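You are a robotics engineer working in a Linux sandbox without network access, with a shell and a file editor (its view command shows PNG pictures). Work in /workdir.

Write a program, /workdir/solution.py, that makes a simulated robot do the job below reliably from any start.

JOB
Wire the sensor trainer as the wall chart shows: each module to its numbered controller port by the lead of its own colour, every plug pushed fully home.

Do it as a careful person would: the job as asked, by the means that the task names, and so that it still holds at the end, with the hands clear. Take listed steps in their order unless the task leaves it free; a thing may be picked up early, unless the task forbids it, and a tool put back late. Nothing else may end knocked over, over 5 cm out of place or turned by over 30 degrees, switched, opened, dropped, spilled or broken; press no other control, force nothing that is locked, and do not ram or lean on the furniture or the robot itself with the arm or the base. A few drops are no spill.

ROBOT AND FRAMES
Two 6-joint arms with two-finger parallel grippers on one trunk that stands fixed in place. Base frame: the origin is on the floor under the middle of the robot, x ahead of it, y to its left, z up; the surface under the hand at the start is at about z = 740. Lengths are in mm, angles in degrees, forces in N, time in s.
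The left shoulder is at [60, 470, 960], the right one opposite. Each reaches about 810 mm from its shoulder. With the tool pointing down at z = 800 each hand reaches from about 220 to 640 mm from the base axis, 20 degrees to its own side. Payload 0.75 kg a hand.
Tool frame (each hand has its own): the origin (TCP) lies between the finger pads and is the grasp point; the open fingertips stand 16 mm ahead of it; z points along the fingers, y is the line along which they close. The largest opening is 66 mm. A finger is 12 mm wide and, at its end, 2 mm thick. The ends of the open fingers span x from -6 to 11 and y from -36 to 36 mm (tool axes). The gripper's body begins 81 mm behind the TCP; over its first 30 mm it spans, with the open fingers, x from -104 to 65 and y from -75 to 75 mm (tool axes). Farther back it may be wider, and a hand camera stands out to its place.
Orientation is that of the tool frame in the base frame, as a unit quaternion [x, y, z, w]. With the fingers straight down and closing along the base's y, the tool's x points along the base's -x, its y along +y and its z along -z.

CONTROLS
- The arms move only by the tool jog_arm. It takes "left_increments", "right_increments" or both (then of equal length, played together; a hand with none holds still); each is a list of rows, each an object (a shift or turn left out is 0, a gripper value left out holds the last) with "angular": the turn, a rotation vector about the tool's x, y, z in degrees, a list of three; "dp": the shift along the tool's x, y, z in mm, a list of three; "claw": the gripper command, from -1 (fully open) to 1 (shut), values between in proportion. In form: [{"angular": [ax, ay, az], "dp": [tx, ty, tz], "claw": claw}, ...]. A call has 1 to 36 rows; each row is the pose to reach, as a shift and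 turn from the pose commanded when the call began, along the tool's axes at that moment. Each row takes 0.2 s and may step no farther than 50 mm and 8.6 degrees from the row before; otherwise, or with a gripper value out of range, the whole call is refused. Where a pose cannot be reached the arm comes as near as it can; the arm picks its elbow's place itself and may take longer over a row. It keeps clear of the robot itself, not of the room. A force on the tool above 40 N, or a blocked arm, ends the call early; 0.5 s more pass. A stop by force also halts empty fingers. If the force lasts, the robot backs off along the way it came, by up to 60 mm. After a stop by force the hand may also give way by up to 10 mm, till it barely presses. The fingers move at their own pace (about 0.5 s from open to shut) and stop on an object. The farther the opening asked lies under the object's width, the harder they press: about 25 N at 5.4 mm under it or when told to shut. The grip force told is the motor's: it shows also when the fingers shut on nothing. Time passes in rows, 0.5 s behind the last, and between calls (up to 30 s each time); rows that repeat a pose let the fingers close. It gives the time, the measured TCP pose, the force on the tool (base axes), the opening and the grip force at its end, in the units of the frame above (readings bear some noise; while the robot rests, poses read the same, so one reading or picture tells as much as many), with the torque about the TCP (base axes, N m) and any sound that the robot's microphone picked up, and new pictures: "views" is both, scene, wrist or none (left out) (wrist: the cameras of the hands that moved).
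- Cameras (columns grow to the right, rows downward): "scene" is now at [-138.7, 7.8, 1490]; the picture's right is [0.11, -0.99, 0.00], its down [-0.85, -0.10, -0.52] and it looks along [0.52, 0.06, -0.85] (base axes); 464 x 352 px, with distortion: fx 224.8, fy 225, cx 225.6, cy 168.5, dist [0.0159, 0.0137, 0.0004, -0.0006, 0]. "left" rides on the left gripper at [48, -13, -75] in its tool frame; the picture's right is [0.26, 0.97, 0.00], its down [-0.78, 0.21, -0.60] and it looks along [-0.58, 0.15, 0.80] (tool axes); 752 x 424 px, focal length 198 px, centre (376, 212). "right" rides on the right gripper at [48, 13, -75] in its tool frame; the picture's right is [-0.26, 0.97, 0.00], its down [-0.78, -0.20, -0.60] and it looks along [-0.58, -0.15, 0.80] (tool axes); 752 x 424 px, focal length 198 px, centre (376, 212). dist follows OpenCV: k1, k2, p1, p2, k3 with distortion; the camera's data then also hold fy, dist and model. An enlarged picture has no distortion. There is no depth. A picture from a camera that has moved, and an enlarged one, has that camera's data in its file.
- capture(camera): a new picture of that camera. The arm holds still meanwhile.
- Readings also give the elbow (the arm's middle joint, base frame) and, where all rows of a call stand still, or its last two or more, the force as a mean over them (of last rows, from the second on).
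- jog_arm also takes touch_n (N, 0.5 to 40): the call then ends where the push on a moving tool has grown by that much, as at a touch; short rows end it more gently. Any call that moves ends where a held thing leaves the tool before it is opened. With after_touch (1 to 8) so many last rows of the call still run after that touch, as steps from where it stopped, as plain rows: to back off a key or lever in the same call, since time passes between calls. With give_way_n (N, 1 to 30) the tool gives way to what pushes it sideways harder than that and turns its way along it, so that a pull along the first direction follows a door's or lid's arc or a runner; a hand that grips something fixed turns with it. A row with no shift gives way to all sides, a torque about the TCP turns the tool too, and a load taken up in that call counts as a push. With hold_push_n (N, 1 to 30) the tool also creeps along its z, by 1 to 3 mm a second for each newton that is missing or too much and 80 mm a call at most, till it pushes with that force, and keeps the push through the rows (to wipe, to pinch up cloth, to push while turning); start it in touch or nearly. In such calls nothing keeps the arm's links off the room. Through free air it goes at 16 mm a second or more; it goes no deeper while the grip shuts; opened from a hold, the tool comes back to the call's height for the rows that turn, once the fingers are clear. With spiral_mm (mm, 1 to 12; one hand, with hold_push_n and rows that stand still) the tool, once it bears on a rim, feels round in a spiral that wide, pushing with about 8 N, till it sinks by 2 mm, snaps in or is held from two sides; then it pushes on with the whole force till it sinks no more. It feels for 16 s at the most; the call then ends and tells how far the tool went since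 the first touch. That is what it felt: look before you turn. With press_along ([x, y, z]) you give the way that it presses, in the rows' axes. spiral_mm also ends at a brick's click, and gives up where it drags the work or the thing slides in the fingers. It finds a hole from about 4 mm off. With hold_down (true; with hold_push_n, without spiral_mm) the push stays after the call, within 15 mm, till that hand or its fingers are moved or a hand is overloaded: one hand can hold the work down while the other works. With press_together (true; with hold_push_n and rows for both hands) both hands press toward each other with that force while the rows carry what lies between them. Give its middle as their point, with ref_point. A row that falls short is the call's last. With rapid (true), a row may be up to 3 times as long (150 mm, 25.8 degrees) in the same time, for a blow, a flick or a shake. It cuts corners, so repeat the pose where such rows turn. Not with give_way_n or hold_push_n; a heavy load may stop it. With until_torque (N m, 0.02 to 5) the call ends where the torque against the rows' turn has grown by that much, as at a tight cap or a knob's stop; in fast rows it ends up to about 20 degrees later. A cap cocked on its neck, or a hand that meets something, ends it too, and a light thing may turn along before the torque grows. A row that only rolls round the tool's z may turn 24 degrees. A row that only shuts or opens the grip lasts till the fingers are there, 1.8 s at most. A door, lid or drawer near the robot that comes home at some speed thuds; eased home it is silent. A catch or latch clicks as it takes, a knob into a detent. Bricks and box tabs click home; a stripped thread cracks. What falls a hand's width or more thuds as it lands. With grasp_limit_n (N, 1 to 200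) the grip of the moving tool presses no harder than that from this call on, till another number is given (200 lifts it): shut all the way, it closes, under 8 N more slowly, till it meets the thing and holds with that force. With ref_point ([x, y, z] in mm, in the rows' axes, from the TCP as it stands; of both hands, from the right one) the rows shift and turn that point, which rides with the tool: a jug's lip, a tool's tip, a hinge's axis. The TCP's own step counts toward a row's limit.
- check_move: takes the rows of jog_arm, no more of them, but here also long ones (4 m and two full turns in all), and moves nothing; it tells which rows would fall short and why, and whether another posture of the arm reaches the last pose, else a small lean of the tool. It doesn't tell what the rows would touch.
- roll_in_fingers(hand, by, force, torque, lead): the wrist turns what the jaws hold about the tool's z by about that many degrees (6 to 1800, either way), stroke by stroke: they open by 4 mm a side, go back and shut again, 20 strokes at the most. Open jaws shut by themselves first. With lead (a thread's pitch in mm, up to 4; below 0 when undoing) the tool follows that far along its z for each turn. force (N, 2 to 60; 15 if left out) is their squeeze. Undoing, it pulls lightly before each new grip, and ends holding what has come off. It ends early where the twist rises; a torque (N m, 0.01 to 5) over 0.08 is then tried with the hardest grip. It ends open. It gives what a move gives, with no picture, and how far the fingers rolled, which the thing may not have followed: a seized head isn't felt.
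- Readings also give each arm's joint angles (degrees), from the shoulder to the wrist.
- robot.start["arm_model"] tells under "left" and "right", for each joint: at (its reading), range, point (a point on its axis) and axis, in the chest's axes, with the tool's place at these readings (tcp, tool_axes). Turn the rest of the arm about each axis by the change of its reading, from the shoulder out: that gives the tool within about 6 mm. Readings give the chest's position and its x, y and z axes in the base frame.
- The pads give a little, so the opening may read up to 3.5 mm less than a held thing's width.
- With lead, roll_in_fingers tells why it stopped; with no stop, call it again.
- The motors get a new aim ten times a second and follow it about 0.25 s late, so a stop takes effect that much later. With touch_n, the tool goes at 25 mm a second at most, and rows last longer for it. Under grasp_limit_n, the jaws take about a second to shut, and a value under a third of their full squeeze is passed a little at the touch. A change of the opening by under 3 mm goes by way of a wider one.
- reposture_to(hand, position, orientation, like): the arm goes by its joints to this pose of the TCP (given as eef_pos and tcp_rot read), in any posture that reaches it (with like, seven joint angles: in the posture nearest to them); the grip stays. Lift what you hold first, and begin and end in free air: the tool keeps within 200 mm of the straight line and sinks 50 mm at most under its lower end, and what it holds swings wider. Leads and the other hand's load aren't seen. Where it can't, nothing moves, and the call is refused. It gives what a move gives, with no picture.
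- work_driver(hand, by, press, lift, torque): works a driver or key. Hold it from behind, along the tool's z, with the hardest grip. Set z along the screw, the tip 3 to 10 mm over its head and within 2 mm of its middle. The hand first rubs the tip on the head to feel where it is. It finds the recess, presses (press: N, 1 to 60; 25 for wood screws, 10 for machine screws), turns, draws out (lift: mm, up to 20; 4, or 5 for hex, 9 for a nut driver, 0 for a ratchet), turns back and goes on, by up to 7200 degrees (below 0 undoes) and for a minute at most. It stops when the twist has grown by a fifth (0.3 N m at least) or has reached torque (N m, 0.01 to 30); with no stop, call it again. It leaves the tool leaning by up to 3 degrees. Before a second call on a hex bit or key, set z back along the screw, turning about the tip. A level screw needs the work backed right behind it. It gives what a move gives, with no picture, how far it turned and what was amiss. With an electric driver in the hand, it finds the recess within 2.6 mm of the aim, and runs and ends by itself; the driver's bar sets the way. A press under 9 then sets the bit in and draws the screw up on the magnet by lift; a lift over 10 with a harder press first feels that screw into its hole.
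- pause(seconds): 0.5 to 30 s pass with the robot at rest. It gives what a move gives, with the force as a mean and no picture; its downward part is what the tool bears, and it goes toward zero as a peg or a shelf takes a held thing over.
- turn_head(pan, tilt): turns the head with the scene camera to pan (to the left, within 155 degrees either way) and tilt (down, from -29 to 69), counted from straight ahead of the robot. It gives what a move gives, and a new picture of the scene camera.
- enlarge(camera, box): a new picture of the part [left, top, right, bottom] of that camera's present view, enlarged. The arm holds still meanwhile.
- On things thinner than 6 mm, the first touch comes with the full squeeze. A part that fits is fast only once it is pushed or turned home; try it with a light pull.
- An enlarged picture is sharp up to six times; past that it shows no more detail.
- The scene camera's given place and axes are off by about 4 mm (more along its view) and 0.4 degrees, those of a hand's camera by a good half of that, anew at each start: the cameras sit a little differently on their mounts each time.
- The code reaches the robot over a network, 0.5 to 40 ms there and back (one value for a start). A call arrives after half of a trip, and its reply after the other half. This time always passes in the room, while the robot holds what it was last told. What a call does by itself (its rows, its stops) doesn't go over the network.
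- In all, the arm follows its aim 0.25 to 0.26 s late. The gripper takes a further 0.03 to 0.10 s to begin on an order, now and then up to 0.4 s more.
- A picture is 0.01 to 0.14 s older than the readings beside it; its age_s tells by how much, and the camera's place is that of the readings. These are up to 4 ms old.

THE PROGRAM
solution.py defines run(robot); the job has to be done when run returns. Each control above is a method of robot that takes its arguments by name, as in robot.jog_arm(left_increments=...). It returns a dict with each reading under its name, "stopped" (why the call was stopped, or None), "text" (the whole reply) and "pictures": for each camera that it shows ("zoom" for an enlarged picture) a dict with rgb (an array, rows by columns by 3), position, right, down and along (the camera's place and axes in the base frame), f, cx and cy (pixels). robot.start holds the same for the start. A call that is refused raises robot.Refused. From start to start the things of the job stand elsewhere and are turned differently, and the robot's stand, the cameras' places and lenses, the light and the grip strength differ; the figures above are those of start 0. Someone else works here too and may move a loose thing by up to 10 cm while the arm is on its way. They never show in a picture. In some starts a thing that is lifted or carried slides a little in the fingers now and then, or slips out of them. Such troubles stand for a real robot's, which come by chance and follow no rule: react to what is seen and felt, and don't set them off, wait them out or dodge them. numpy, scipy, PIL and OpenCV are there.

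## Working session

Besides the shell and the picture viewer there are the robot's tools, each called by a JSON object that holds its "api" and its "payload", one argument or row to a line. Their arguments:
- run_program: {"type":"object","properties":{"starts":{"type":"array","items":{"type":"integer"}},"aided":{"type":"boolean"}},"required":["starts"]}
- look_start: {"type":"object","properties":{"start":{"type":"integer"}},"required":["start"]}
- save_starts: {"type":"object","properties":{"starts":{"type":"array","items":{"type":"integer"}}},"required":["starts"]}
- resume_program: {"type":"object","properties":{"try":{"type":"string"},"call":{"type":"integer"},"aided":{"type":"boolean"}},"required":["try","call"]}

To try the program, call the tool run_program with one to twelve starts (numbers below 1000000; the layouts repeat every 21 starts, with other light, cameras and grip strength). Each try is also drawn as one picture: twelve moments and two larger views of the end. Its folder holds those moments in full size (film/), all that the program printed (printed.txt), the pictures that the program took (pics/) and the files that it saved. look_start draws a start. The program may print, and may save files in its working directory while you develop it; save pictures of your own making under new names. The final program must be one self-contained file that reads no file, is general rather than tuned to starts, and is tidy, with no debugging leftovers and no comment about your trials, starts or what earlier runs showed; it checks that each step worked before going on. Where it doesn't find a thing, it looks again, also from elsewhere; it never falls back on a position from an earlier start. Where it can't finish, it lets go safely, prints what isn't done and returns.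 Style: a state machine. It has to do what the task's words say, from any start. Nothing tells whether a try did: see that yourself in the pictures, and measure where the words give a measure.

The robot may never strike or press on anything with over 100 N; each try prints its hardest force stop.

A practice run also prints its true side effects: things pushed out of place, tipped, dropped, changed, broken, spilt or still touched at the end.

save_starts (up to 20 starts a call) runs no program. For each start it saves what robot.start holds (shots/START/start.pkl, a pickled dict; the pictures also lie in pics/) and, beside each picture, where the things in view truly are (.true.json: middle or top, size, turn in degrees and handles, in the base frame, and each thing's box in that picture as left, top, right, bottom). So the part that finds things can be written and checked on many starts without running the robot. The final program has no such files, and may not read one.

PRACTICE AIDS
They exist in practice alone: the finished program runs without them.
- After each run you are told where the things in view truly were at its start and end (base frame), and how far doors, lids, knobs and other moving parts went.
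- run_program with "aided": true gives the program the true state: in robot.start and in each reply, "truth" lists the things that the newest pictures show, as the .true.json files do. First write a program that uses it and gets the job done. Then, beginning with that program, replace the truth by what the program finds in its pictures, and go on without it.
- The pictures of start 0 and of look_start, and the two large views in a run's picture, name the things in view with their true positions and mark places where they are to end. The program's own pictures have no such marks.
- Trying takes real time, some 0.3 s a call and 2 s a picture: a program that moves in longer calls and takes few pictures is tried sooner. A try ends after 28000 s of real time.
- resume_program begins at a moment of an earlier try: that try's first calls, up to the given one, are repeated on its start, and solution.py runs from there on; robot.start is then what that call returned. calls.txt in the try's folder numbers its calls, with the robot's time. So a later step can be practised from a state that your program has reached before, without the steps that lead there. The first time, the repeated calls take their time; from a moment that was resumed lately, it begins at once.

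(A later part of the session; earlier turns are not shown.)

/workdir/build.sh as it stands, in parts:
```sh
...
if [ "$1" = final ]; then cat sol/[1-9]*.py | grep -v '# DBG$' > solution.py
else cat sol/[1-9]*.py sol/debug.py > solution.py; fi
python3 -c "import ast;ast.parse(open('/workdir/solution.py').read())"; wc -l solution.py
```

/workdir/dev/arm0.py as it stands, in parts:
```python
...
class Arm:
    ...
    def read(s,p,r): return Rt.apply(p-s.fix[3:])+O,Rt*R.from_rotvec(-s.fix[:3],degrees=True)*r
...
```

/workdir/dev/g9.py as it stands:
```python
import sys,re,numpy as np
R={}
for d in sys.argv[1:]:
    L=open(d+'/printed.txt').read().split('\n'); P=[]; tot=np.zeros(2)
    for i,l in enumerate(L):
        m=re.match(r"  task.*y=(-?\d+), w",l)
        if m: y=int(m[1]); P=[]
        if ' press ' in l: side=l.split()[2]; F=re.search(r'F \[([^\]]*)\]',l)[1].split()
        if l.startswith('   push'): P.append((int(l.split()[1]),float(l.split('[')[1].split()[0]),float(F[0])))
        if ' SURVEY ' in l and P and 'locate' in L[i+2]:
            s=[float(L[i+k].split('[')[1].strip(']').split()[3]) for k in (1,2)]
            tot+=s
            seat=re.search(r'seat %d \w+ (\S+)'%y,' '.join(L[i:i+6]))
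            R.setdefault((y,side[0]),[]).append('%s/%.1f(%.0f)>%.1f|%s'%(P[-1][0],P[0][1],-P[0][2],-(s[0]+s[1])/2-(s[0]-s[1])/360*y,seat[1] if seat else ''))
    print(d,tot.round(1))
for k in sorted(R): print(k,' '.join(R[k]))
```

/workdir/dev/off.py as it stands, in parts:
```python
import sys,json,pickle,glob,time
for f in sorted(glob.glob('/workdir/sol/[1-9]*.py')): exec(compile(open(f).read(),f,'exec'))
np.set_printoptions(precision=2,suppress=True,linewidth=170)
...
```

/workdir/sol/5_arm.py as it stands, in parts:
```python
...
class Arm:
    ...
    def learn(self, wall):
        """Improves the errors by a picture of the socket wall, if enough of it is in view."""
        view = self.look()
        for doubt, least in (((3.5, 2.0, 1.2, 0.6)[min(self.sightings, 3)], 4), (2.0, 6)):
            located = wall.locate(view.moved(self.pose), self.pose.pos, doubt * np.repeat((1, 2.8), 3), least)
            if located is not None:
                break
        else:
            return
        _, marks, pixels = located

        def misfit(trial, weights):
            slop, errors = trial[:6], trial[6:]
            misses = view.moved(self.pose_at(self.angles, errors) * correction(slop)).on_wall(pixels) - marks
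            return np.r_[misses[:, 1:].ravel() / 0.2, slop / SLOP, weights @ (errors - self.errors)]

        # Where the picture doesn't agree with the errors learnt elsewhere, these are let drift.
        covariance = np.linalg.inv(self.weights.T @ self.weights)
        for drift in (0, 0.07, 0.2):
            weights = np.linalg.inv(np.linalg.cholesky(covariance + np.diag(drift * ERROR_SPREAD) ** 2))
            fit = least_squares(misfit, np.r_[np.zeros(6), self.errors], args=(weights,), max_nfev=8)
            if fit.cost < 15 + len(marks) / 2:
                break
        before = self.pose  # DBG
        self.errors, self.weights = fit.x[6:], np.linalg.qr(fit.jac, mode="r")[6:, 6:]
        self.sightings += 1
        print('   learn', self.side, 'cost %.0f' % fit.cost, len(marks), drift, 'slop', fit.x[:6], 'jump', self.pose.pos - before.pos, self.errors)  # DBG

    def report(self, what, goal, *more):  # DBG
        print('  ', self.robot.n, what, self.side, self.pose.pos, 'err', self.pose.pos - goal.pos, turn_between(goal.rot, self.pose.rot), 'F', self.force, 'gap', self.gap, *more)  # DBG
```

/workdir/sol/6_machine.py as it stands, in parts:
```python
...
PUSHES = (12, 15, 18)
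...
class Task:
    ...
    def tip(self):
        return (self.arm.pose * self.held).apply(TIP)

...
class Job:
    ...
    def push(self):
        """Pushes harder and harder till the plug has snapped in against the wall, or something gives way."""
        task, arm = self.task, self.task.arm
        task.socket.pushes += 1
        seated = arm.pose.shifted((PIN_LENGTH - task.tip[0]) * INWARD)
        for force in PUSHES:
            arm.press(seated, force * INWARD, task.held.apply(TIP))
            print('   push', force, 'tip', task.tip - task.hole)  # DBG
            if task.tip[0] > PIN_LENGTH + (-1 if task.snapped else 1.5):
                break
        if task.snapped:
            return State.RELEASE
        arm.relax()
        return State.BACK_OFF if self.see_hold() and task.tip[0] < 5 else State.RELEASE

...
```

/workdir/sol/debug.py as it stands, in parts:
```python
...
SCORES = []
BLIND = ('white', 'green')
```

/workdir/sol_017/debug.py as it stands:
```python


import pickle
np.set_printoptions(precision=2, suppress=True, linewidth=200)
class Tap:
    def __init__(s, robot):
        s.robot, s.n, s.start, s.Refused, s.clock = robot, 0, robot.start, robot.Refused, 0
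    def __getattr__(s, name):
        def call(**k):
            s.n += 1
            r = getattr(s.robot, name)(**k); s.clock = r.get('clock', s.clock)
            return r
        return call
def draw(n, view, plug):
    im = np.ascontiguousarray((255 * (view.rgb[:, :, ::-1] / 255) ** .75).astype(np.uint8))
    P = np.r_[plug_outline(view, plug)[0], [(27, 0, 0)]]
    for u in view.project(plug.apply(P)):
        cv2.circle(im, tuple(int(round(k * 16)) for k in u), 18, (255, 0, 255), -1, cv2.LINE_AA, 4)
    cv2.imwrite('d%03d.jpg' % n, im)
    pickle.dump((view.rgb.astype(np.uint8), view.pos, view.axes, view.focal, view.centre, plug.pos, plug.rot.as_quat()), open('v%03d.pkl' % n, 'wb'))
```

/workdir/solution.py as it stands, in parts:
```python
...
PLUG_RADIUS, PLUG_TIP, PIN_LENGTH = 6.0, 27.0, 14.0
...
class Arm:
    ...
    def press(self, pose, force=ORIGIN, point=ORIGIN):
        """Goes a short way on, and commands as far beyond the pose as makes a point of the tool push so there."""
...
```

```bash
cd /workdir; python3 dev/sum.py runs/022_* | cut -c1-250; grep -h sought runs/022_*/printed.txt | awk '{print $NF}' | sort -n | awk '{printf "%.2f ",$1}'; python3 dev/g9.py runs/022_*
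```

```text
== runs/022_start119
 **CALIBRATE@10 p0.83 p0.87 p0.87 p0.60
blu 33>-18 #1 L22 e0.0 @42 t=36.1 p0.90 p0.80 heel(1.2,-1.3,-0.6) h0.63/26.0 r0 h0.63/22.5 hole(0.5,0.3) c1.05 m0.81 IN(6.2,0.8,0.2) <snap  10.5 32.9> P12:14.5 p0.41 p0.88 p0.83 p0.92 p0.58
red 151>54 #1 L22 e0.0 @84 t=77.0 p0.85 p0.83 heel(-0.5,-1.1,-0.3) h0.67/23.5 r0 h0.67/21.1 hole(0.3,0.7) c0.70 m0.81 IN(5.4,0.6,0.1) <snap  10.5 33.2> P12:14.2 p0.42 p0.87 p0.76 p0.92 p0.57
blu 86>170 #1 L22 e0.0 @126 t=117.1 p0.84 p0.82 heel(2.5,-1.1,-0.9) h0.70/25.5 r0 h0.71/23.3 hole(-0.1,0.7) c1.24 c0.72 m0.63 IN(4.8,0.5,0.0) <snap  10.5 32.9> P12:14.8 p0.81 p0.88 p0.90 p0.60
gre -31>90 #1 L22 e0.0 @171 t=161.0 p0.87 p0.81 heel(0.3,-0.2,-0.4) h0.70/23.6 r0 h0.69/22.8 hole(0.0,0.7) c1.24 c0.72 m0.96 IN(4.9,0.4,0.3) <snap  10.5 32.9> P12:14.5 p0.20 p0.17 p0.93 p0.90 p0.61
yel 269>18 #1 L18 e0.7 @217 t=207.6 p0.89 p0.81 heel(0.4,0.4,-0.1) h0.69/18.1 r0 h0.72/18.1 hole(0.5,0.3) c0.39 m0.69 IN(4.2,0.7,0.1) <snap  10.5 32.7> P12:14.9 p0.31 p0.89 p0.92 p0.59
yel 320>245 #1 L22 e0.0 @258 t=249.2 p0.83 p0.78 heel(-0.9,-2.8,-0.2) p0.81 heel(-0.8,-1.0,-0.2) h0.62/25.0 r0 h0.62/21.3 hole(0.2,0.8) c0.77 m0.94 IN(4.6,1.0,0.1) <snap  10.5 33.3> P12:15.4 p0.31 p0.89 p0.92 p0.62
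red 204>320 #1 L22 e0.0 @301 t=292.0 p0.83 p0.81 heel(0.2,-2.3,-0.1) p0.83 heel(0.4,-0.5,-0.6) h0.61/25.9 r0 h0.62/25.8 hole(0.0,0.7) c0.60 m0.71 IN(3.9,0.5,-0.1) <snap  10.5 33.0> P12:13.2 p0.90 p0.95 p0.60
ora -151>-54 #1 R27 e8.3 @343 t=332.9 p0.86 p0.85 heel(1.1,2.2,0.1) p0.82 heel(0.2,0.9,-0.3) h0.67/29.7 r30 h0.63/29.7 hole(-0.5,0.2) c0.38 m1.34 IN(3.1,-1.2,-0.9) <snap  10.5 32.5> P12:12.4 P15:12.8 <None stopped stopped in row 3 (right hand): the a
gre -83>-170 #1 L27 e11.4 @388 t=382.6 p0.91 p0.83 heel(-0.8,-0.2,0.2) h0.69/24.7 r-30 h0.68/24.4 hole(-0.1,-0.1) c0.39 m0.54 IN(4.2,-0.1,0.6) <snap  10.5 32.8> P12:14.4 p0.93 p0.52
whi -274>-90 #1 R27 e4.1 @427 t=426.1 p0.90 p0.90 heel(-1.5,2.7,-0.4) p0.89 heel(1.8,0.6,-0.7) h0.68/28.3 r20 h0.71/27.5 hole(-0.4,0.6) c0.61 m1.18 IN(4.2,-1.1,-0.1) <snap  10.5 33.3> P12:13.8 p0.88
whi -323>-245 #1 R22 e0.0 @467 t=470.2 p0.90 p0.86 heel(1.0,2.0,-1.1) h0.66/22.8 r0 h0.64/23.0 hole(-1.5,2.3) c0.42 m0.59 IN(6.6,-0.4,0.7) <snap  10.5 32.4> P12:13.7
ora -206>-320 #1 R22 e0.0 @492 t=497.4 p0.80 p0.78 heel(-0.6,1.7,0.1) h0.61/22.9 r0 h0.58/22.1 hole(-0.7,0.7) c0.63 m0.91 IN(4.2,-0.4,0.2) <snap  10.5 33.2> P12:13.9
red 54>54 #2 L22 e0.0 @517 t=526.1 p0.86 p0.81 heel(0.7,0.0,-3.0) h0.63/21.7 P12:14.2
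ora -54>-54 #2 L27 e1.0 @532 t=544.0 p0.89 p0.91 heel(-0.7,-0.9,-2.3) h0.67/26.4 P12:13.6 **REPORT@547
['  seat 320 True 13.4 0.60;  seat 54 True 13.6 0.71;  seat -320 True 13.5 0.65;  seat -54 True 13.5 0.63;  seat 245 True 13.9 0.62;  seat 18 True 13.7 0.68;  seat -170 True 14.0 0.77;  seat 90 True 13.6 0.64;  seat 170 True 13.6 0.65;  seat -18 True
== runs/022_start120
 **CALIBRATE@10 p0.62 p0.92 p0.54 p0.86
blu 33>-18 #1 L22 e0.7 @44 t=39.6 p0.87 p0.84 heel(-0.7,-3.0,0.2) p0.87 heel(0.6,0.8,0.1) h0.68/20.9 r-10 h0.71/22.1 hole(-0.1,-0.1) c0.19 m0.85 IN(4.5,0.6,0.6) <snap  10.6 30.8> P12:14.1 p0.63 p0.94 p0.52 p0.86
red 151>54 #1 L22 e0.0 @89 t=85.9 p0.86 p0.79 heel(0.6,-1.6,0.1) h0.60/21.8 r0 h0.66/21.3 hole(0.2,-0.1) c1.53 c0.52 m0.87 IN(6.4,0.2,0.4) <snap  10.6 31.1> P12:14.8 p0.62 p0.93 p0.51 p0.87
blu 86>170 #1 L22 e0.0 @136 t=135.1 p0.87 p0.84 heel(1.4,-2.5,0.0) p0.83 heel(0.8,0.3,0.2) h0.65/20.9 r0 h0.59/22.6 hole(-0.0,-0.1) c1.28 c0.84 m0.33 IN(4.5,0.1,0.3) <snap  10.6 30.7> P12:13.9 p0.60 p0.94 p0.55 p0.85
gre -35>90 #1 L27 e1.1 @185 t=184.6 p0.94 p0.83 heel(0.0,-0.4,-0.1) h0.67/27.3 r0 h0.68/28.2 hole(-0.1,-0.0) c1.06 m0.40 IN(5.2,0.3,0.8) <snap  10.6 30.9> P12:14.0 p0.32 p0.91 p0.59 p0.86
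yel 269>18 #1 L22 e0.4 @228 t=230.0 p0.88 p0.78 heel(1.0,-0.6,-0.6) h0.61/22.5 r0 h0.62/23.0 hole(-0.0,0.0) c0.72 m0.48 IN(4.8,0.6,0.7) <snap  10.6 30.6> P12:13.9 p0.33 p0.92 p0.57 p0.85
yel 318>245 #1 L22 e0.0 @271 t=275.5 p0.84 p0.80 heel(-1.1,-3.0,0.4) p0.77 heel(0.6,-1.7,-0.1) h0.61/22.8 r0 h0.62/22.5 hole(0.1,-0.4) c1.59 c0.33 m0.92 IN(2.2,-0.3,-1.0) <snap  10.6 31.0> P12:14.8 p0.32 p0.91 p0.59 p0.90
red 204>320 #1 L22 e0.0 @320 t=326.4 p0.85 p0.84 heel(-2.5,-2.3,0.7) p0.82 heel(0.1,-1.4,0.6) h0.57/25.2 r0 h0.57/25.1 hole(0.1,-0.4) c0.87 m0.41 IN(5.4,-0.2,0.9) <snap  10.6 31.2> P12:14.9 p0.92 p0.56 p0.89
ora -151>-54 #1 R22 e3.0 @364 t=370.9 p0.91 p0.83 heel(2.0,1.9,-0.0) h0.63/25.5 r20 h0.59/25.0 hole(0.1,0.1) c0.19 m0.77 IN(4.7,-0.6,-0.3) <snap  10.6 30.6> P12:12.3 P15:12.4 <None stopped stopped in row 5 (right hand): the arm was blocked; the comma
gre -85>-170 #1 R27 e13.7 @408 t=419.1 p0.90 p0.83 heel(-0.1,1.5,0.4) h0.78/27.1 r0 h0.75/26.1 hole(0.1,-0.4) c0.19 m0.89 IN(6.0,-0.9,0.5) <snap  10.6 30.7> P12:13.7 p0.93 p0.61
whi -270>-90 #1 R22 e0.7 @445 t=459.7 p0.92 p0.86 heel(2.5,0.8,-0.4) p0.89 heel(0.2,1.0,-0.3) h0.65/22.9 r10 h0.76/23.8 hole(0.0,-0.1) c1.04 m1.11 IN(5.3,-0.6,0.1) <snap  10.6 30.7> P12:12.6 P15:13.5 p0.90
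whi -320>-245 #1 R22 e0.0 @484 t=503.8 p0.93 p0.87 heel(0.7,3.3,-0.4) p0.91 heel(0.1,-0.4,-0.4) h0.68/22.4 r0 h0.69/22.7 hole(-0.0,-0.4) c1.26 c0.84 m0.61 IN(5.5,-0.5,0.4) <snap  10.6 31.0> P12:14.7
ora -205>-320 #1 R22 e0.0 @515 t=537.6 p0.89 p0.84 heel(1.5,2.6,-0.6) p0.86 heel(-0.5,0.8,0.4) h0.64/23.5 r0 h0.61/23.1 hole(-0.0,-0.5) c0.66 m0.34 IN(3.1,-0.4,0.2) <snap  10.6 31.2> P12:15.1 **REPORT@542
['  seat 320 True 13.7 0.63;  seat 54 True 13.7 0.65;  seat -320 True 14.0 0.68;  seat -54 True 13.7 0.65;  seat 245 True 13.8 0.61;  seat 18 True 13.9 0.70;  seat -170 True 14.2 0.59;  seat 90 True 13.8 0.65;  seat 170 True 13.4 0.58;  seat -18 True
0.17 0.20 0.31 0.31 0.32 0.32 0.33 0.41 0.42 0.51 0.52 0.52 0.53 0.54 0.55 0.56 0.57 0.57 0.58 0.58 0.59 0.59 0.59 0.60 0.60 0.60 0.60 0.61 0.61 0.62 0.62 0.62 0.63 0.76 0.81 0.83 0.83 0.85 0.85 0.86 0.86 0.86 0.87 0.87 0.87 0.87 0.88 0.88 0.88 0.89 0.89 0.89 0.89 0.90 0.90 0.90 0.90 0.90 0.90 0.91 0.91 0.92 0.92 0.92 0.92 0.92 0.92 0.92 0.93 0.93 0.93 0.93 0.93 0.94 0.94 0.95 0.97 runs/022_start119 [-0.9 -1.2]
runs/022_start120 [-4.1 -6.2]
(-320, 'r') 12/13.9(23)>0.3|13.8 12/15.1(20)>2.2|14.0
(-245, 'r') 12/13.7(25)>0.2|13.9 12/14.7(19)>2.0|14.3
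(-170, 'l') 12/14.4(23)>0.0|13.9
(-170, 'r') 12/13.7(21)>0.0|14.2
(-90, 'r') 12/13.8(21)>0.1|15.1 15/12.6(25)>0.8|15.1
(-54, 'l') 12/13.6(28)>0.0|13.5
(-54, 'r') 15/12.4(25)>0.5|13.2 15/12.3(26)>1.0|13.9
(-18, 'l') 12/14.5(20)>-0.0|13.8 12/14.1(25)>0.1|14.0
(18, 'l') 12/14.9(23)>0.0|14.1 12/13.9(24)>0.1|14.3
(54, 'l') 12/14.2(23)>0.0|13.4 12/14.2(23)>-0.0|13.9 12/14.8(24)>0.1|14.2
(90, 'l') 12/14.5(21)>-0.0|13.9 12/14.0(26)>0.0|13.7
(170, 'l') 12/14.8(20)>0.1|13.9 12/13.9(25)>0.0|13.6
(245, 'l') 12/15.4(19)>0.0|14.1 12/14.8(23)>0.1|14.0
(320, 'l') 12/13.2(22)>0.2|13.6 12/14.9(19)>1.4|13.6
```

```bash
cd /workdir; grep -B12 -A6 'broken off' runs/022_start120/printed.txt | cut -c1-420; grep -c 'broken off' runs/0{17,19,20,22}_*/printed.txt | tr '\n' ' '
```

```text
   creep -4.5 [ 0.2   0.38 -0.52] across 0.49
   creep -2 [ 0.74  0.23 -0.31] across 0.19
   mouth [-1.84  0.4   0.42] across 0.77 [-14.6 -12.2   6.1]
   382 press right [-23.62 -58.22  38.7 ] err [ 2.72 -0.9   0.19] [-0.27 -0.34  0.52] F [-11.7  -3.5  -0.9] gap 10.6
   entered [ 4.72 -0.63 -0.33]
382 PUSH 391.3 orange port 5
   heard snap stopped None 10.6 30.6 
   383 press right [-15.99 -58.07  38.11] err [-1.66  0.16 -0.59] [-0.48  0.17  0.33] F [-25.6 -10.1   2.1] gap 10.6
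   push 12 tip [12.28 -0.41 -1.04]
   384 press right [-15.86 -58.    38.11] err [-1.53  0.23 -0.59] [-0.57  0.3   0.2 ] F [-28.9 -11.8   1.8] gap 10.6
   push 15 tip [12.4  -0.42 -1.11]
   heard None stopped stopped in row 5 (right hand): the arm was blocked; the commanded pose is now the measured one 10.6 31.2 
PUSH was broken off: stopped in row 5 (right hand): the arm was blocked; the commanded pose is now the measured one
385 RELEASE 396.9 orange port 5
   388 move right [-70.16 -68.26 135.56] err [-0.29 -0.21 -3.62] [-0.28  0.17  0.35] F [ 6.2  8.1 -2. ] gap 17.6
388 SURVEY 401.0 orange port 5
   locate 13 12 12 [ 0.02 -0.    0.04 -0.79 -0.   -0.1 ]
   locate 18 17 17 [-0.06  0.01 -0.07 -1.12 -0.2   0.35]
  plugs [('orange', -70, -204, -6, 1.23), ('green', -69, -86, -29, 1.22), ('white', -68, -269, 0, 1.18), ('white', -69, -321, 0, 1.17)] [551.93  64.   758.68]
runs/017_start106/printed.txt:0 runs/017_start107/printed.txt:0 runs/017_start108/printed.txt:0 runs/017_start109/printed.txt:0 runs/017_start110/printed.txt:0 runs/017_start111/printed.txt:0 runs/017_start112/printed.txt:0 runs/017_start114/printed.txt:0 runs/017_start115/printed.txt:0 runs/017_start118/printed.txt:0 runs/017_start121/printed.txt:0 runs/017_start124/printed.txt:0 runs/019_start109/printed.txt:0 runs/019_start115/printed.txt:0 runs/019_start121/printed.txt:1 runs/019_start127/printed.txt:0 runs/020_start113/printed.txt:0 runs/020_start115/printed.txt:0 runs/020_start116/printed.txt:0 runs/020_start117/printed.txt:0 runs/022_start119/printed.txt:1 runs/022_start120/printed.txt:1 
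```

```bash
cd /workdir; python3 - <<'E'
def sub(f, a, b):
    f='/workdir/sol/'+f
    s=open(f).read(); assert a in s, (f,a); open(f,'w').write(s.replace(a,b))
sub('6_machine.py','''        for force in PUSHES:
            arm.press(''','''        for force in PUSHES:
            before = task.tip[0]
            arm.press(''')
sub('6_machine.py','''            if task.tip[0] > PIN_LENGTH + (-1 if task.snapped else 1.5):
                break
''','''            home = task.snapped and task.tip[0] > min(PIN_LENGTH - 1, 0) and task.tip[0] - before < 0.3
            if home or task.tip[0] > PIN_LENGTH + (-1 if task.snapped else 1.5):
                break
''')
sub('6_machine.py','''            home = task.snapped and task.tip[0] > min(PIN_LENGTH - 1, 0) and task.tip[0] - before < 0.3
            if home or''','''            at_stop = task.snapped and task.tip[0] - before < 0.3
            if at_stop or''')
sub('debug.py',"BLIND = ('white', 'green')","BLIND = ()")
E
./build.sh final; cp -r sol sol_023; awk 'length>120{print FILENAME": "FNR": "length}' solution.py; grep -n -E 'DBG|print\(|pickle|open\(|SCORES|BLIND|inject' solution.py
python3 - <<'E'
import ast,re
s=open('/workdir/solution.py').read(); t=ast.parse(s)
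names=set()
for n in ast.walk(t):
    if isinstance(n,(ast.FunctionDef,ast.ClassDef)): names.add(n.name)
    elif isinstance(n,ast.Name) and isinstance(n.ctx,ast.Store): names.add(n.id)
    elif isinstance(n,ast.Attribute) and isinstance(n.ctx,ast.Store): names.add(n.attr)
    elif isinstance(n,ast.alias): names.add(n.asname or n.name)
print('used once:',[n for n in names if len(re.findall(r'\b'+n+r'\b',s))<2])
print('triple blanks:',[s[:m.start()].count('\n') for m in re.finditer(r'\n\n\n\n',s)])
# locals assigned but never read
for f in ast.walk(t):
    if isinstance(f,ast.FunctionDef):
        st={n.id for n in ast.walk(f) if isinstance(n,ast.Name) and isinstance(n.ctx,ast.Store)}|{a.arg for a in f.args.args}
        ld={n.id for n in ast.walk(f) if isinstance(n,ast.Name) and isinstance(n.ctx,ast.Load)}
        if st-ld-{'_','self'}: print(f.name,st-ld-{'_','self'})
E
sed -n '/^# -* the job/,$p' solution.py
```

```text
1233 solution.py
891:                print(f"{state.name} was broken off: {mishap}")
1221:            print("Not done: the trainer or its chart could not be made out, so nothing is wired.")
1224:                print(f"Not done: the {socket.colour} lead is not home in {socket.name}.")
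used once: ['choose', 'approach', 'back_off', 'lay_down', 'seek', 'aim', 'calibrate', 'report', 'carry', 'release', 'survey', 'study', '__mul__', 'enter']
triple blanks: [750]
# ---------------------------------------------------------------- the job

# Of the tool: the fingers' corner that comes nearest to the mat, and its bulk.
HEEL = np.array([8.8, 0, 16])
BULK = np.r_[grid((-104, 65), (-75, 75), -81).reshape(-1, 3), grid((-5, 9), (-13, 13), 16).reshape(-1, 3)]

# Of a plug: its tip, what an enlargement shows around it, and the room that it and the fingers need on the mat.
TIP = PLUG_TIP * INWARD
AROUND_PLUG = grid((-34, 44), (-13, 13), (-8, 8))
FOOTPRINT = grid(np.arange(-30, 31, 3), np.arange(-18, 19, 3), 0)

OPEN_GAP = 18.0
BEST_TILT, TILTS, ROLLS = 22, (4, 11, 18, 22, 27), (0, -10, -20, -30)
MOST_STRAIN = 25
STANDOFF, CARRY_Z = 13.0, 60.0
AIM_HEIGHTS = (0, 0, 0.8, -0.8, 0)
PUSHES = (12, 15, 18)
SLACK = 0.7
MOST_TRIES, MOST_PUSHES, MOST_MISHAPS = 8, 3, 30


@dataclass
class Socket:
    colour: str
    name: str
    y: float
    wired: bool = False
    half_in: Pose = None
    tries: int = 0
    pushes: int = 0

    @property
    def hole(self):
        return np.array([0, self.y, SOCKET_Z])


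@dataclass
class Task:
    """One plug on its way to one socket."""
    socket: Socket
    plug: Pose
    arm: Arm
    tilt: float
    held: Pose = None
    roll: float = 0.0
    hole: np.ndarray = None
    misses: int = 0

    @property
    def tip(self):
        return (self.arm.pose * self.held).apply(TIP)

    @property
    def snapped(self):
        return self.socket.wired or "snap" in self.arm.heard

    def tool_at(self, depth):
        """The tool's pose that has the held plug's tip this deep in the hole."""
        return entering(self.hole, depth, self.roll) * self.held.inv()


def entering(hole, depth, roll=0.0):
    """The pose of a plug whose tip is this deep in a hole."""
    return Pose(hole + depth * INWARD - TIP, turn(roll * INWARD))


def in_socket(plug):
    return plug.apply(TIP)[0] > 2 and plug.pos[2] > SOCKET_Z - 5


def grasp_of(tilt):
    """The tool's pose in the frame of a plug that it takes, with the fingers touching the mat."""
    rot = tool_rotation(tilt)
    return Pose(np.array([-6.5, 0, 1.5 - PLUG_RADIUS]) - rot.apply(HEEL), rot)


def effort(arm, tool):
    """The arm's strain at a pose of its tool; infinite where the hand would meet the room's wall or the modules."""
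    x, _, z = tool.apply(BULK).T
    return arm.strain(tool) if x.max() < WALL_X - 11 and ((x < -1.5) | (z > TOP_Z + 30)).all() else np.inf


def seating(arm, socket, grasp):
    """The least effort with which an arm that has this grasp on a plug can seat it, and the roll for that."""
    return min((effort(arm, entering(socket.hole, PIN_LENGTH, roll) * grasp) + (roll / 12) ** 2, roll)
               for roll in arm.mirror * np.array(ROLLS))


def see_plug(arm, colour, guess, spread):
    """Fits a plug in a hand camera's enlargement; from guesses all around, where the first gives no clear fit."""
    view = arm.look(guess.apply(AROUND_PLUG)).moved(arm.pose)
    fits = []
    for shift in ((0, 0, 0), (0, 6, 0), (0, -6, 0), (6, 0, 0), (-6, 0, 0)):
        fits.append(fit_plug(view, colour, guess.shifted(guess.rot.apply(shift)), np.array(spread)))
        if fits[-1][1] > 0.55:
            break
    return max(fits, key=lambda fit: fit[1])


def hindrance(socket, plug, plugs):
    """How much this plug's lead would be in the way of the waiting plugs, once it hangs from this socket."""
    lead = socket.y + 0.1 * (plug.pos[1] - socket.y)
    total = 0.5 * max(socket.tries - 1, 0)
    for colour, other in plugs:
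        if other is not plug:
            crossed = (other.pos[1] - socket.y) * (other.pos[1] - plug.pos[1]) < 0
            total += np.exp(-((other.pos[1] - lead) / 22) ** 2) + crossed * (5 if colour == socket.colour else 0.3)
    return total


class State(Enum):
    (STUDY, CALIBRATE, SURVEY, SEEK, CHOOSE, APPROACH, GRASP, CARRY, AIM, ENTER, PUSH, BACK_OFF, LAY_DOWN, RELEASE,
     REPORT, DONE) = range(16)


# Where to go on when the robot stops or refuses a step of a state; the other states begin again.
RECOVERY = {State.APPROACH: State.RELEASE, State.GRASP: State.RELEASE, State.CARRY: State.LAY_DOWN,
            State.AIM: State.LAY_DOWN, State.ENTER: State.LAY_DOWN, State.PUSH: State.RELEASE,
            State.BACK_OFF: State.LAY_DOWN, State.LAY_DOWN: State.RELEASE, State.REPORT: State.DONE}


class Job:
    """The state machine: each state is the method of its name, which returns the next state."""

    def __init__(self, robot):
        self.robot = robot
        self.arms = [Arm(robot, side) for side in ("left", "right")]
        self.head = self.trainer = self.wall = self.views = self.task = None
        self.sockets, self.plugs = [], []

    def run(self):
        state, mishaps = State.STUDY, 0
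        while state is not State.DONE:
            try:
                state = getattr(self, state.name.lower())()
            except (Stopped, self.robot.Refused) as mishap:
                print(f"{state.name} was broken off: {mishap}")
                mishaps += 1
                state = RECOVERY.get(state, state if mishaps < MOST_MISHAPS else State.REPORT)

    def loose(self, colour):
        return [pose for name, pose in self.plugs if name == colour]

    def empty(self, colour):
        return [s for s in self.sockets if s.colour == colour and not s.wired and not s.half_in]

    def missing(self):
        """The colours that have more empty sockets than known loose plugs."""
        return [colour for colour in COLOURS if len(self.empty(colour)) > len(self.loose(colour))]

    # ---- looking with the head

    def enlarge(self, frame, points):
        """An enlarged view of these points of a frame, placed in that frame."""
        picture = self.robot.enlarge(camera="scene", box=self.head.box(frame.apply(points)))["pictures"]["zoom"]
        return View.of(picture).moved(frame.inv())

    def search(self):
        """Turns the head till the trainer is in view; gives its rough frame each time that it is."""
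        for pan, tilt in ((5, 45), (-15, 48), (25, 48), (5, 38)):
            self.head = View.of(self.robot.turn_head(pan=pan, tilt=tilt)["pictures"]["scene"])
            frame = find_trainer(self.enlarge(BASE, grid((380, 700), (-560, 700), MAT_HEIGHT)))
            if frame is not None:
                yield frame

    def place_trainer(self, frame):
        """Takes the trainer's frame as the head camera sees it; the arms get it level on the table."""
        self.trainer = frame
        for arm in self.arms:
            arm.frame = Pose(np.r_[frame.pos[:2], MAT_HEIGHT], turn(yaw_of(frame) * UP))

    def view_mat(self, frame):
        """Looks at both halves of the mat and follows the trainer's shift. False if it isn't near this frame."""
        views, shifts = [], []
        for side in (1, -1):
            view = self.enlarge(frame, grid((-270, 30), (-25 * side, 385 * side), 0))
            middle = 180 * side * LEFTWARD
            located = self.wall.locate(view, middle, np.array([0.2, 0.2, 2, 6, 6, 0.5]))
            if located is None:
                return False
            views.append(view.moved(correction(located[0], middle)))
            shifts.append(located[0][3:5])
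        yaw = np.degrees((shifts[1][0] - shifts[0][0]) / 360)
        self.place_trainer(frame * correction(np.r_[0, 0, yaw, np.mean(shifts, 0), 0]).inv())
        self.views = views
        return True

    def check_seat(self, socket):
        """Measures how deep the socket's plug sits; notes if it needs another push, or has come out again."""
        view = self.views[socket.y < 0]
        plug, share = fit_plug(view, socket.colour, entering(socket.hole, 10), np.array([0.5, 0.5, 5, 0.2, 0.1]))
        spare = len(self.loose(socket.colour)) > len(self.empty(socket.colour))
        socket.half_in = None
        if share > 0.45 and in_socket(plug):
            short, pushed_enough = PIN_LENGTH - plug.apply(TIP)[0], socket.pushes >= MOST_PUSHES
            socket.wired = short < 2 if socket.wired else short < SLACK and pushed_enough
            if not socket.wired or (short >= SLACK and not pushed_enough):
                socket.half_in = plug
        elif share < 0.3 and spare and find_hole(view, socket.hole, 1.5) is not None:
            socket.wired = False

    # ---- looking with a hand

    def see_target(self, spread):
        """Measures the plug that is to be taken. False if it isn't where it was."""
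        task = self.task
        task.plug, share = see_plug(task.arm, task.socket.colour, task.plug, spread)
        return share > 0.4

    def see_hold(self):
        """Measures how the plug lies in the fingers and gives that view; None if it isn't there."""
        task, arm = self.task, self.task.arm
        if not (arm.holding and 8.5 < arm.gap < 13):
            return None
        view = arm.look((arm.pose * task.held).apply(AROUND_PLUG))
        held, share = fit_plug(view, task.socket.colour, task.held, np.array([8, 1, 3, 1, 3]))
        if share < 0.35:
            return None
        task.held = held
        return view.moved(arm.pose)

    # ---- states

    def study(self):
        """Measures the hand cameras' mounts, finds the trainer, and reads the chart and the modules."""
        for arm in self.arms:
            arm.park()
            fits = [fit_mount(view, arm.mirror) for view in (arm.camera, arm.look())]
            arm.mount = max(fits, key=lambda fit: fit[1])[0]
        for frame in self.search():
            views = [self.enlarge(frame, grid((-20, 70), (y - 135, y + 135), 40)) for y in (245, 0, -245)]
            motion = fit_to_holes(views)
            if motion is None:
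                continue
            self.place_trainer(frame * motion.inv())
            views = [view.moved(motion) for view in views]
            ports = read_chart(self.enlarge(self.trainer, grid(WALL_X, (-300, 300), (60, 390))), views)
            modules = read_modules(views)
            if ports and modules:
                self.wall = Wall(views)
                for colour in COLOURS:
                    self.sockets += [Socket(colour, "its module", modules[colour]),
                                     Socket(colour, f"port {PORT_Y.index(ports[colour]) + 1}", ports[colour])]
                return State.CALIBRATE
        return State.REPORT

    def calibrate(self):
        """Each hand looks at the socket wall from a few places, to learn the errors of its readings."""
        for arm in self.arms:
            arm.forget()
            for height in (115, 140):
                poses = [Pose(np.array([-65, y * arm.mirror, height]), tool_rotation(BEST_TILT))
                         for y in range(300, -200, -20)]
                poses = [pose for pose in poses if effort(arm, pose) < 4]
                for pose in (poses[len(poses) // 2], poses[-1], poses[0]) if poses else ():
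                    if arm.sightings < 3:
                        arm.move(pose, step=45, gap=WIDEST)
                        arm.learn(self.wall)
            arm.park()
        return State.SURVEY if any(arm.sightings for arm in self.arms) else State.REPORT

    def survey(self):
        """With the arms out of sight, finds the loose plugs and checks the seated ones."""
        self.task = None
        for arm in self.arms:
            arm.park()
        if not self.view_mat(self.trainer):
            return State.CALIBRATE if any(self.view_mat(frame) for frame in self.search()) else State.REPORT
        self.plugs = [plug for view, ys in zip(self.views, ((0, 380), (-380, 0)))
                      for plug in find_plugs(view, MAT_X, ys)]
        for socket in self.sockets:
            if socket.tries:
                self.check_seat(socket)
        return State.SEEK if self.missing() else State.CHOOSE

    def seek(self):
        """Looks again for plugs that the head camera missed: with each hand, from above the mat and beside it."""
        for arm in self.arms:
            for y in arm.mirror * np.arange(350, -100, -140):
                pose = Pose(np.array([-120, y, 150]), tool_rotation(0))
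                if not self.missing() or not arm.sightings or effort(arm, pose) >= MOST_STRAIN:
                    continue
                arm.move(pose, step=45, gap=WIDEST)
                for colour, guess in find_plugs(arm.look().moved(arm.pose), MAT_X, (y - 110, y + 110)):
                    if colour in self.missing() and is_new(colour, guess, self.plugs):
                        plug, share = see_plug(arm, colour, guess, (3, 5, 4, 4, 1))
                        if share > 0.5 and not in_socket(plug):
                            self.plugs.append((colour, plug))
            arm.park()
        return State.CHOOSE

    def choose(self):
        """Picks the plug to go next, its socket, the arm and the grasp."""
        pairs = []
        for colour in COLOURS:
            sockets = self.empty(colour)
            plugs = self.loose(colour)[:len(sockets)]
            apart = np.subtract.outer([s.y for s in sockets], [plug.pos[1] for plug in plugs]) ** 2
            pairs += [(sockets[s], plugs[p]) for s, p in zip(*linear_sum_assignment(apart))]
        pairs.sort(key=lambda pair: hindrance(*pair, self.plugs))
        unfinished = [(s, s.half_in) for s in self.sockets if s.half_in and not s.wired]
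        slack = [(s, s.half_in) for s in self.sockets if s.half_in and s.wired]
        for socket, plug in unfinished + pairs + slack:
            ways = []
            for arm, tilt in itertools.product(self.arms, TILTS):
                taking = effort(arm, plug * grasp_of(tilt)) + ((tilt - BEST_TILT) / 5) ** 2
                if arm.sightings and taking < 2 * MOST_STRAIN:
                    ways.append((taking + min(seating(arm, socket, grasp_of(tilt))[0], MOST_STRAIN), arm, tilt))
            if ways and socket.tries < MOST_TRIES:
                socket.tries += 1
                self.task = Task(socket, plug, *min(ways, key=lambda way: way[0])[1:])
                self.task.arm.heard = ""
                return State.APPROACH
        return State.REPORT

    def approach(self):
        """Hovers over the plug, and measures the hand's place and the plug's."""
        task, arm = self.task, self.task.arm
        above = (task.plug * grasp_of(task.tilt)).shifted(task.plug.rot.apply((-14, 0, 44)))
        arm.move(above.shifted(60 * UP), above, gap=OPEN_GAP)
        arm.learn(self.wall)
        return State.GRASP if self.see_target((3, 5, 4, 4, 2)) else State.RELEASE

    def grasp(self):
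        """Sets the fingertips down on both sides of the plug's body and shuts them."""
        task, arm = self.task, self.task.arm
        grasp, offset = grasp_of(task.tilt), -3 * UP
        for heading in ((8, 0, -27), (4, 0, -14), (4, 0, -14)):
            goal = (task.plug * grasp).shifted(offset)
            if arm.strain(goal) == np.inf:
                return State.RELEASE
            arm.settle(goal, heading=task.plug.rot.apply(heading), free=False)
            if not self.see_target((2, 3, 3, 3, 2)):
                return State.RELEASE
            off = (task.plug.inv() * arm.pose).apply(HEEL) - grasp.apply(HEEL)
            deep_enough = -6 < off[2] < 1
            if abs(off[0]) < 2.5 and abs(off[1]) < 2.2 and deep_enough:
                break
            offset = offset + 0.6 * (goal.pos - arm.pose.pos).clip(-3, 3) * (1, 1, not deep_enough)
        else:
            return State.RELEASE
        arm.grip(0)
        task.held = arm.pose.inv() * task.plug
        task.held.pos[1] = 0
        task.hole = task.socket.hole
        if in_socket(task.plug):
            return State.PUSH if self.see_hold() else State.RELEASE
        return State.CARRY

    def carry(self):
        """Lifts the plug and brings it over the other leads to the front of its socket, if this arm can seat it."""
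        task, arm = self.task, self.task.arm
        arm.move(arm.pose.shifted(28 * UP), step=15)
        if not self.see_hold():
            return State.LAY_DOWN
        strain, task.roll = seating(arm, task.socket, task.held.inv())
        if strain >= MOST_STRAIN:
            return State.LAY_DOWN
        front = task.tool_at(-STANDOFF - 1)
        lifted = arm.pose.shifted((CARRY_Z - task.tip[2]) * UP)
        arm.settle(lifted, front.shifted((-14, 0, CARRY_Z - SOCKET_Z)), front, heading=10 * INWARD)
        arm.learn(self.wall)
        return State.AIM

    def aim(self):
        """Measures the pin against the hole in one picture; from another place, if a finger hides the hole."""
        task, arm = self.task, self.task.arm
        for nearer, aside, reach in ((0, 0, 4), (0, -4, 7), (-7, 0, 7), (3, 4, 7)):
            front = task.tool_at(nearer - STANDOFF).shifted(aside * arm.mirror * LEFTWARD)
            if np.abs(arm.pose.pos - front.pos).max() > 3:
                arm.settle(front, heading=10 * INWARD)
            view = self.see_hold()
            if view is None or effort(arm, task.tool_at(PIN_LENGTH)) > 2 * MOST_STRAIN:
                return State.LAY_DOWN
            hole = find_hole(view, task.socket.hole, reach)
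            if hole is not None:
                task.hole = hole + AIM_HEIGHTS[task.misses] * UP
                return State.ENTER
        return State.LAY_DOWN

    def enter(self):
        """Leads the tip into the hole along the camera's line of sight, where its distance doesn't matter."""
        task, arm = self.task, self.task.arm
        mouth, tip = task.tool_at(0.4), task.held.apply(TIP)
        ray = mouth.rot.apply(tip - arm.camera.pos - arm.mount)
        ray /= np.linalg.norm(ray)

        def error(along):
            return mouth.apply(tip) + along * ray - task.tip

        for _ in range(3):
            arm.settle(mouth.shifted(-9 * ray), heading=8 * ray)
            bias = 0.7 * error(-9)
            for along in (-7, -4.5, -2):
                arm.press(mouth.shifted(along * ray + bias))
                bias += 0.6 * error(along)
            if np.linalg.norm(np.cross(error(-2), ray)) < 1.1:
                break
        arm.press(mouth.shifted(1.6 * ray + bias))
        arm.press(task.tool_at(2).shifted(bias), 7 * INWARD, tip)
        return State.PUSH if task.tip[0] > 2 and arm.holding else State.BACK_OFF

    def push(self):
        """Pushes harder and harder till the plug has snapped in against the wall, or something gives way."""
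        task, arm = self.task, self.task.arm
        task.socket.pushes += 1
        seated = arm.pose.shifted((PIN_LENGTH - task.tip[0]) * INWARD)
        for force in PUSHES:
            before = task.tip[0]
            arm.press(seated, force * INWARD, task.held.apply(TIP))
            at_stop = task.snapped and task.tip[0] - before < 0.3
            if at_stop or task.tip[0] > PIN_LENGTH + (-1 if task.snapped else 1.5):
                break
        if task.snapped:
            return State.RELEASE
        arm.relax()
        return State.BACK_OFF if self.see_hold() and task.tip[0] < 5 else State.RELEASE

    def back_off(self):
        """Draws the plug away from a socket that it missed."""
        task, arm = self.task, self.task.arm
        task.misses += 1
        arm.move(arm.pose.shifted(-(task.tip[0] + STANDOFF + 1) * INWARD), step=6)
        return State.AIM if task.misses < len(AIM_HEIGHTS) else State.LAY_DOWN

    def lay_down(self):
        """Lays the plug, pointing at the wall, on a free spot from which one of the arms can seat it."""
        task, arm = self.task, self.task.arm
        if arm.holding and not task.snapped:
            clear = arm.pose.shifted(-max(task.tip[0] + STANDOFF, 0) * INWARD)
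            spot = self.free_spot() * task.held.inv()
            high = [pose.shifted((CARRY_Z + 12 - pose.pos[2]) * UP) for pose in (clear, spot)]
            arm.settle(clear, *high, spot.shifted(UP), heading=-25 * UP, free=False)
        return State.RELEASE

    def free_spot(self):
        """Of the places on the mat, the one that is best for laying the held plug down and taking it again."""
        task, grasp = self.task, grasp_of(BEST_TILT)
        seatings = [min(seating(arm, task.socket, grasp)[0], MOST_STRAIN) for arm in self.arms]
        taken = [sum(share for colour, share in colour_maps(view.rgb).items() if colour != task.socket.colour)
                 for view in self.views]

        def cost(plug):
            side = int(plug.pos[1] < 0)
            crowding = pick(taken[side], self.views[side].project(plug.apply(FOOTPRINT))).mean()
            onward = min(effort(arm, plug * grasp) + strain for arm, strain in zip(self.arms, seatings))
            return (150 * crowding + effort(task.arm, plug * task.held.inv()) + onward
                    + np.linalg.norm(plug.pos - task.socket.hole) / 40)

        spots = [lying(x, y, 0) for x in (-75, -100, -125) for y in range(-340, 341, 10)
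                 if abs(y - task.socket.y) < 250]
        return min(spots, key=cost)

    def release(self):
        """Opens the fingers a little and draws them up and away."""
        task, arm = self.task, self.task.arm
        task.socket.wired = task.snapped
        if arm.gap < OPEN_GAP - 2:
            arm.grip(OPEN_GAP)
        clear = arm.pose.shifted(arm.pose.rot.apply((0, 0, -35)))
        arm.move(clear, clear.shifted((-40, 0, 70)), step=25)
        return State.SURVEY

    def report(self):
        """Tells what isn't done, and leaves the hands clear."""
        if not self.sockets:
            print("Not done: the trainer or its chart could not be made out, so nothing is wired.")
        for socket in self.sockets:
            if not socket.wired:
                print(f"Not done: the {socket.colour} lead is not home in {socket.name}.")
        for arm in self.arms:
            if arm.holding:
                arm.grip(OPEN_GAP)
            arm.park()
        return State.DONE


def run(robot):
    Job(robot).run()
```

```bash
cd /workdir; python3 - <<'E'
def sub(f, a, b):
    f='/workdir/sol/'+f
    s=open(f).read(); assert a in s, (f,a); open(f,'w').write(s.replace(a,b))
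sub('6_machine.py','''OPEN_GAP = 18.0
BEST_TILT, TILTS, ROLLS = 22, (4, 11, 18, 22, 27), (0, -10, -20, -30)
MOST_STRAIN = 25
STANDOFF, CARRY_Z = 13.0, 60.0
AIM_HEIGHTS = (0, 0, 0.8, -0.8, 0)
PUSHES = (12, 15, 18)
SLACK = 0.7
MOST_TRIES, MOST_PUSHES, MOST_MISHAPS = 8, 3, 30
''','''OPEN_GAP = 18.0  # the opening that fits around a plug
BEST_TILT, TILTS = 22, (4, 11, 18, 22, 27)  # of the fingers against the plug that they take
ROLLS = (0, -10, -20, -30)  # of the left hand about the pin, to reach across
STANDOFF = 13.0  # of the tip from the wall, for aiming
CARRY_Z = 60.0  # clears the leads that hang from the sockets
AIM_HEIGHTS = (0, 0, 0.8, -0.8, 0)  # over the hole's middle, after each miss
PUSHES = (12, 15, 18)  # the forces to seat a plug with, one after the other
SLACK = 0.7  # a plug that stands out this far is pushed once more
MOST_STRAIN, MOST_TRIES, MOST_PUSHES, MOST_MISHAPS = 25, 8, 3, 30
''')
sub('5_arm.py','''self.errors)  # DBG

    def report''','''self.errors)  # DBG
    # DBG
    def report''')
E
./build.sh final; python3 - <<'E'
import re
s=open('/workdir/solution.py').read()
print([s[:m.start()].count('\n') for m in re.finditer(r'\n\n\n\n',s)], [i for i,l in enumerate(s.split('\n')) if l!=l.rstrip() or len(l)>120], s.endswith('\n'))
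E
grep -n -B3 -A1 '^# ------' solution.py | cut -c1-90; tail -c 60 solution.py | od -c | tail -3
```

```text
1233 solution.py
[] [] True
38-ORIGIN = np.zeros(3)
39-
40-
41:# ---------------------------------------------------------------- geometry
42-
--
126-        return [int(v) for v in np.r_[low, np.clip(pixels.max(0) + 1, low + 24, size)]
127-
128-
129:# ---------------------------------------------------------------- picture helpers
130-
--
187-    return [COLOURS[k] for k in columns]
188-
189-
190:# ---------------------------------------------------------------- the trainer and its
191-
--
287-    return colours and dict(zip(colours, MODULE_Y))
288-
289-
290:# ---------------------------------------------------------------- plugs
291-
--
396-    return posed(np.r_[0, values[1:]]), share
397-
398-
399:# ---------------------------------------------------------------- finding a camera's 
400-
--
500-    return shift, np.mean((slope > 3) & (np.abs(fit.fun) < 0.7))
501-
502-
503:# ---------------------------------------------------------------- the arms
504-
--
751-        self.sightings += 1
752-
753-
754:# ---------------------------------------------------------------- the job
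755-
0000040   o   b   o   t   )   :  \n                   J   o   b   (   r
0000060   o   b   o   t   )   .   r   u   n   (   )  \n
0000074
```

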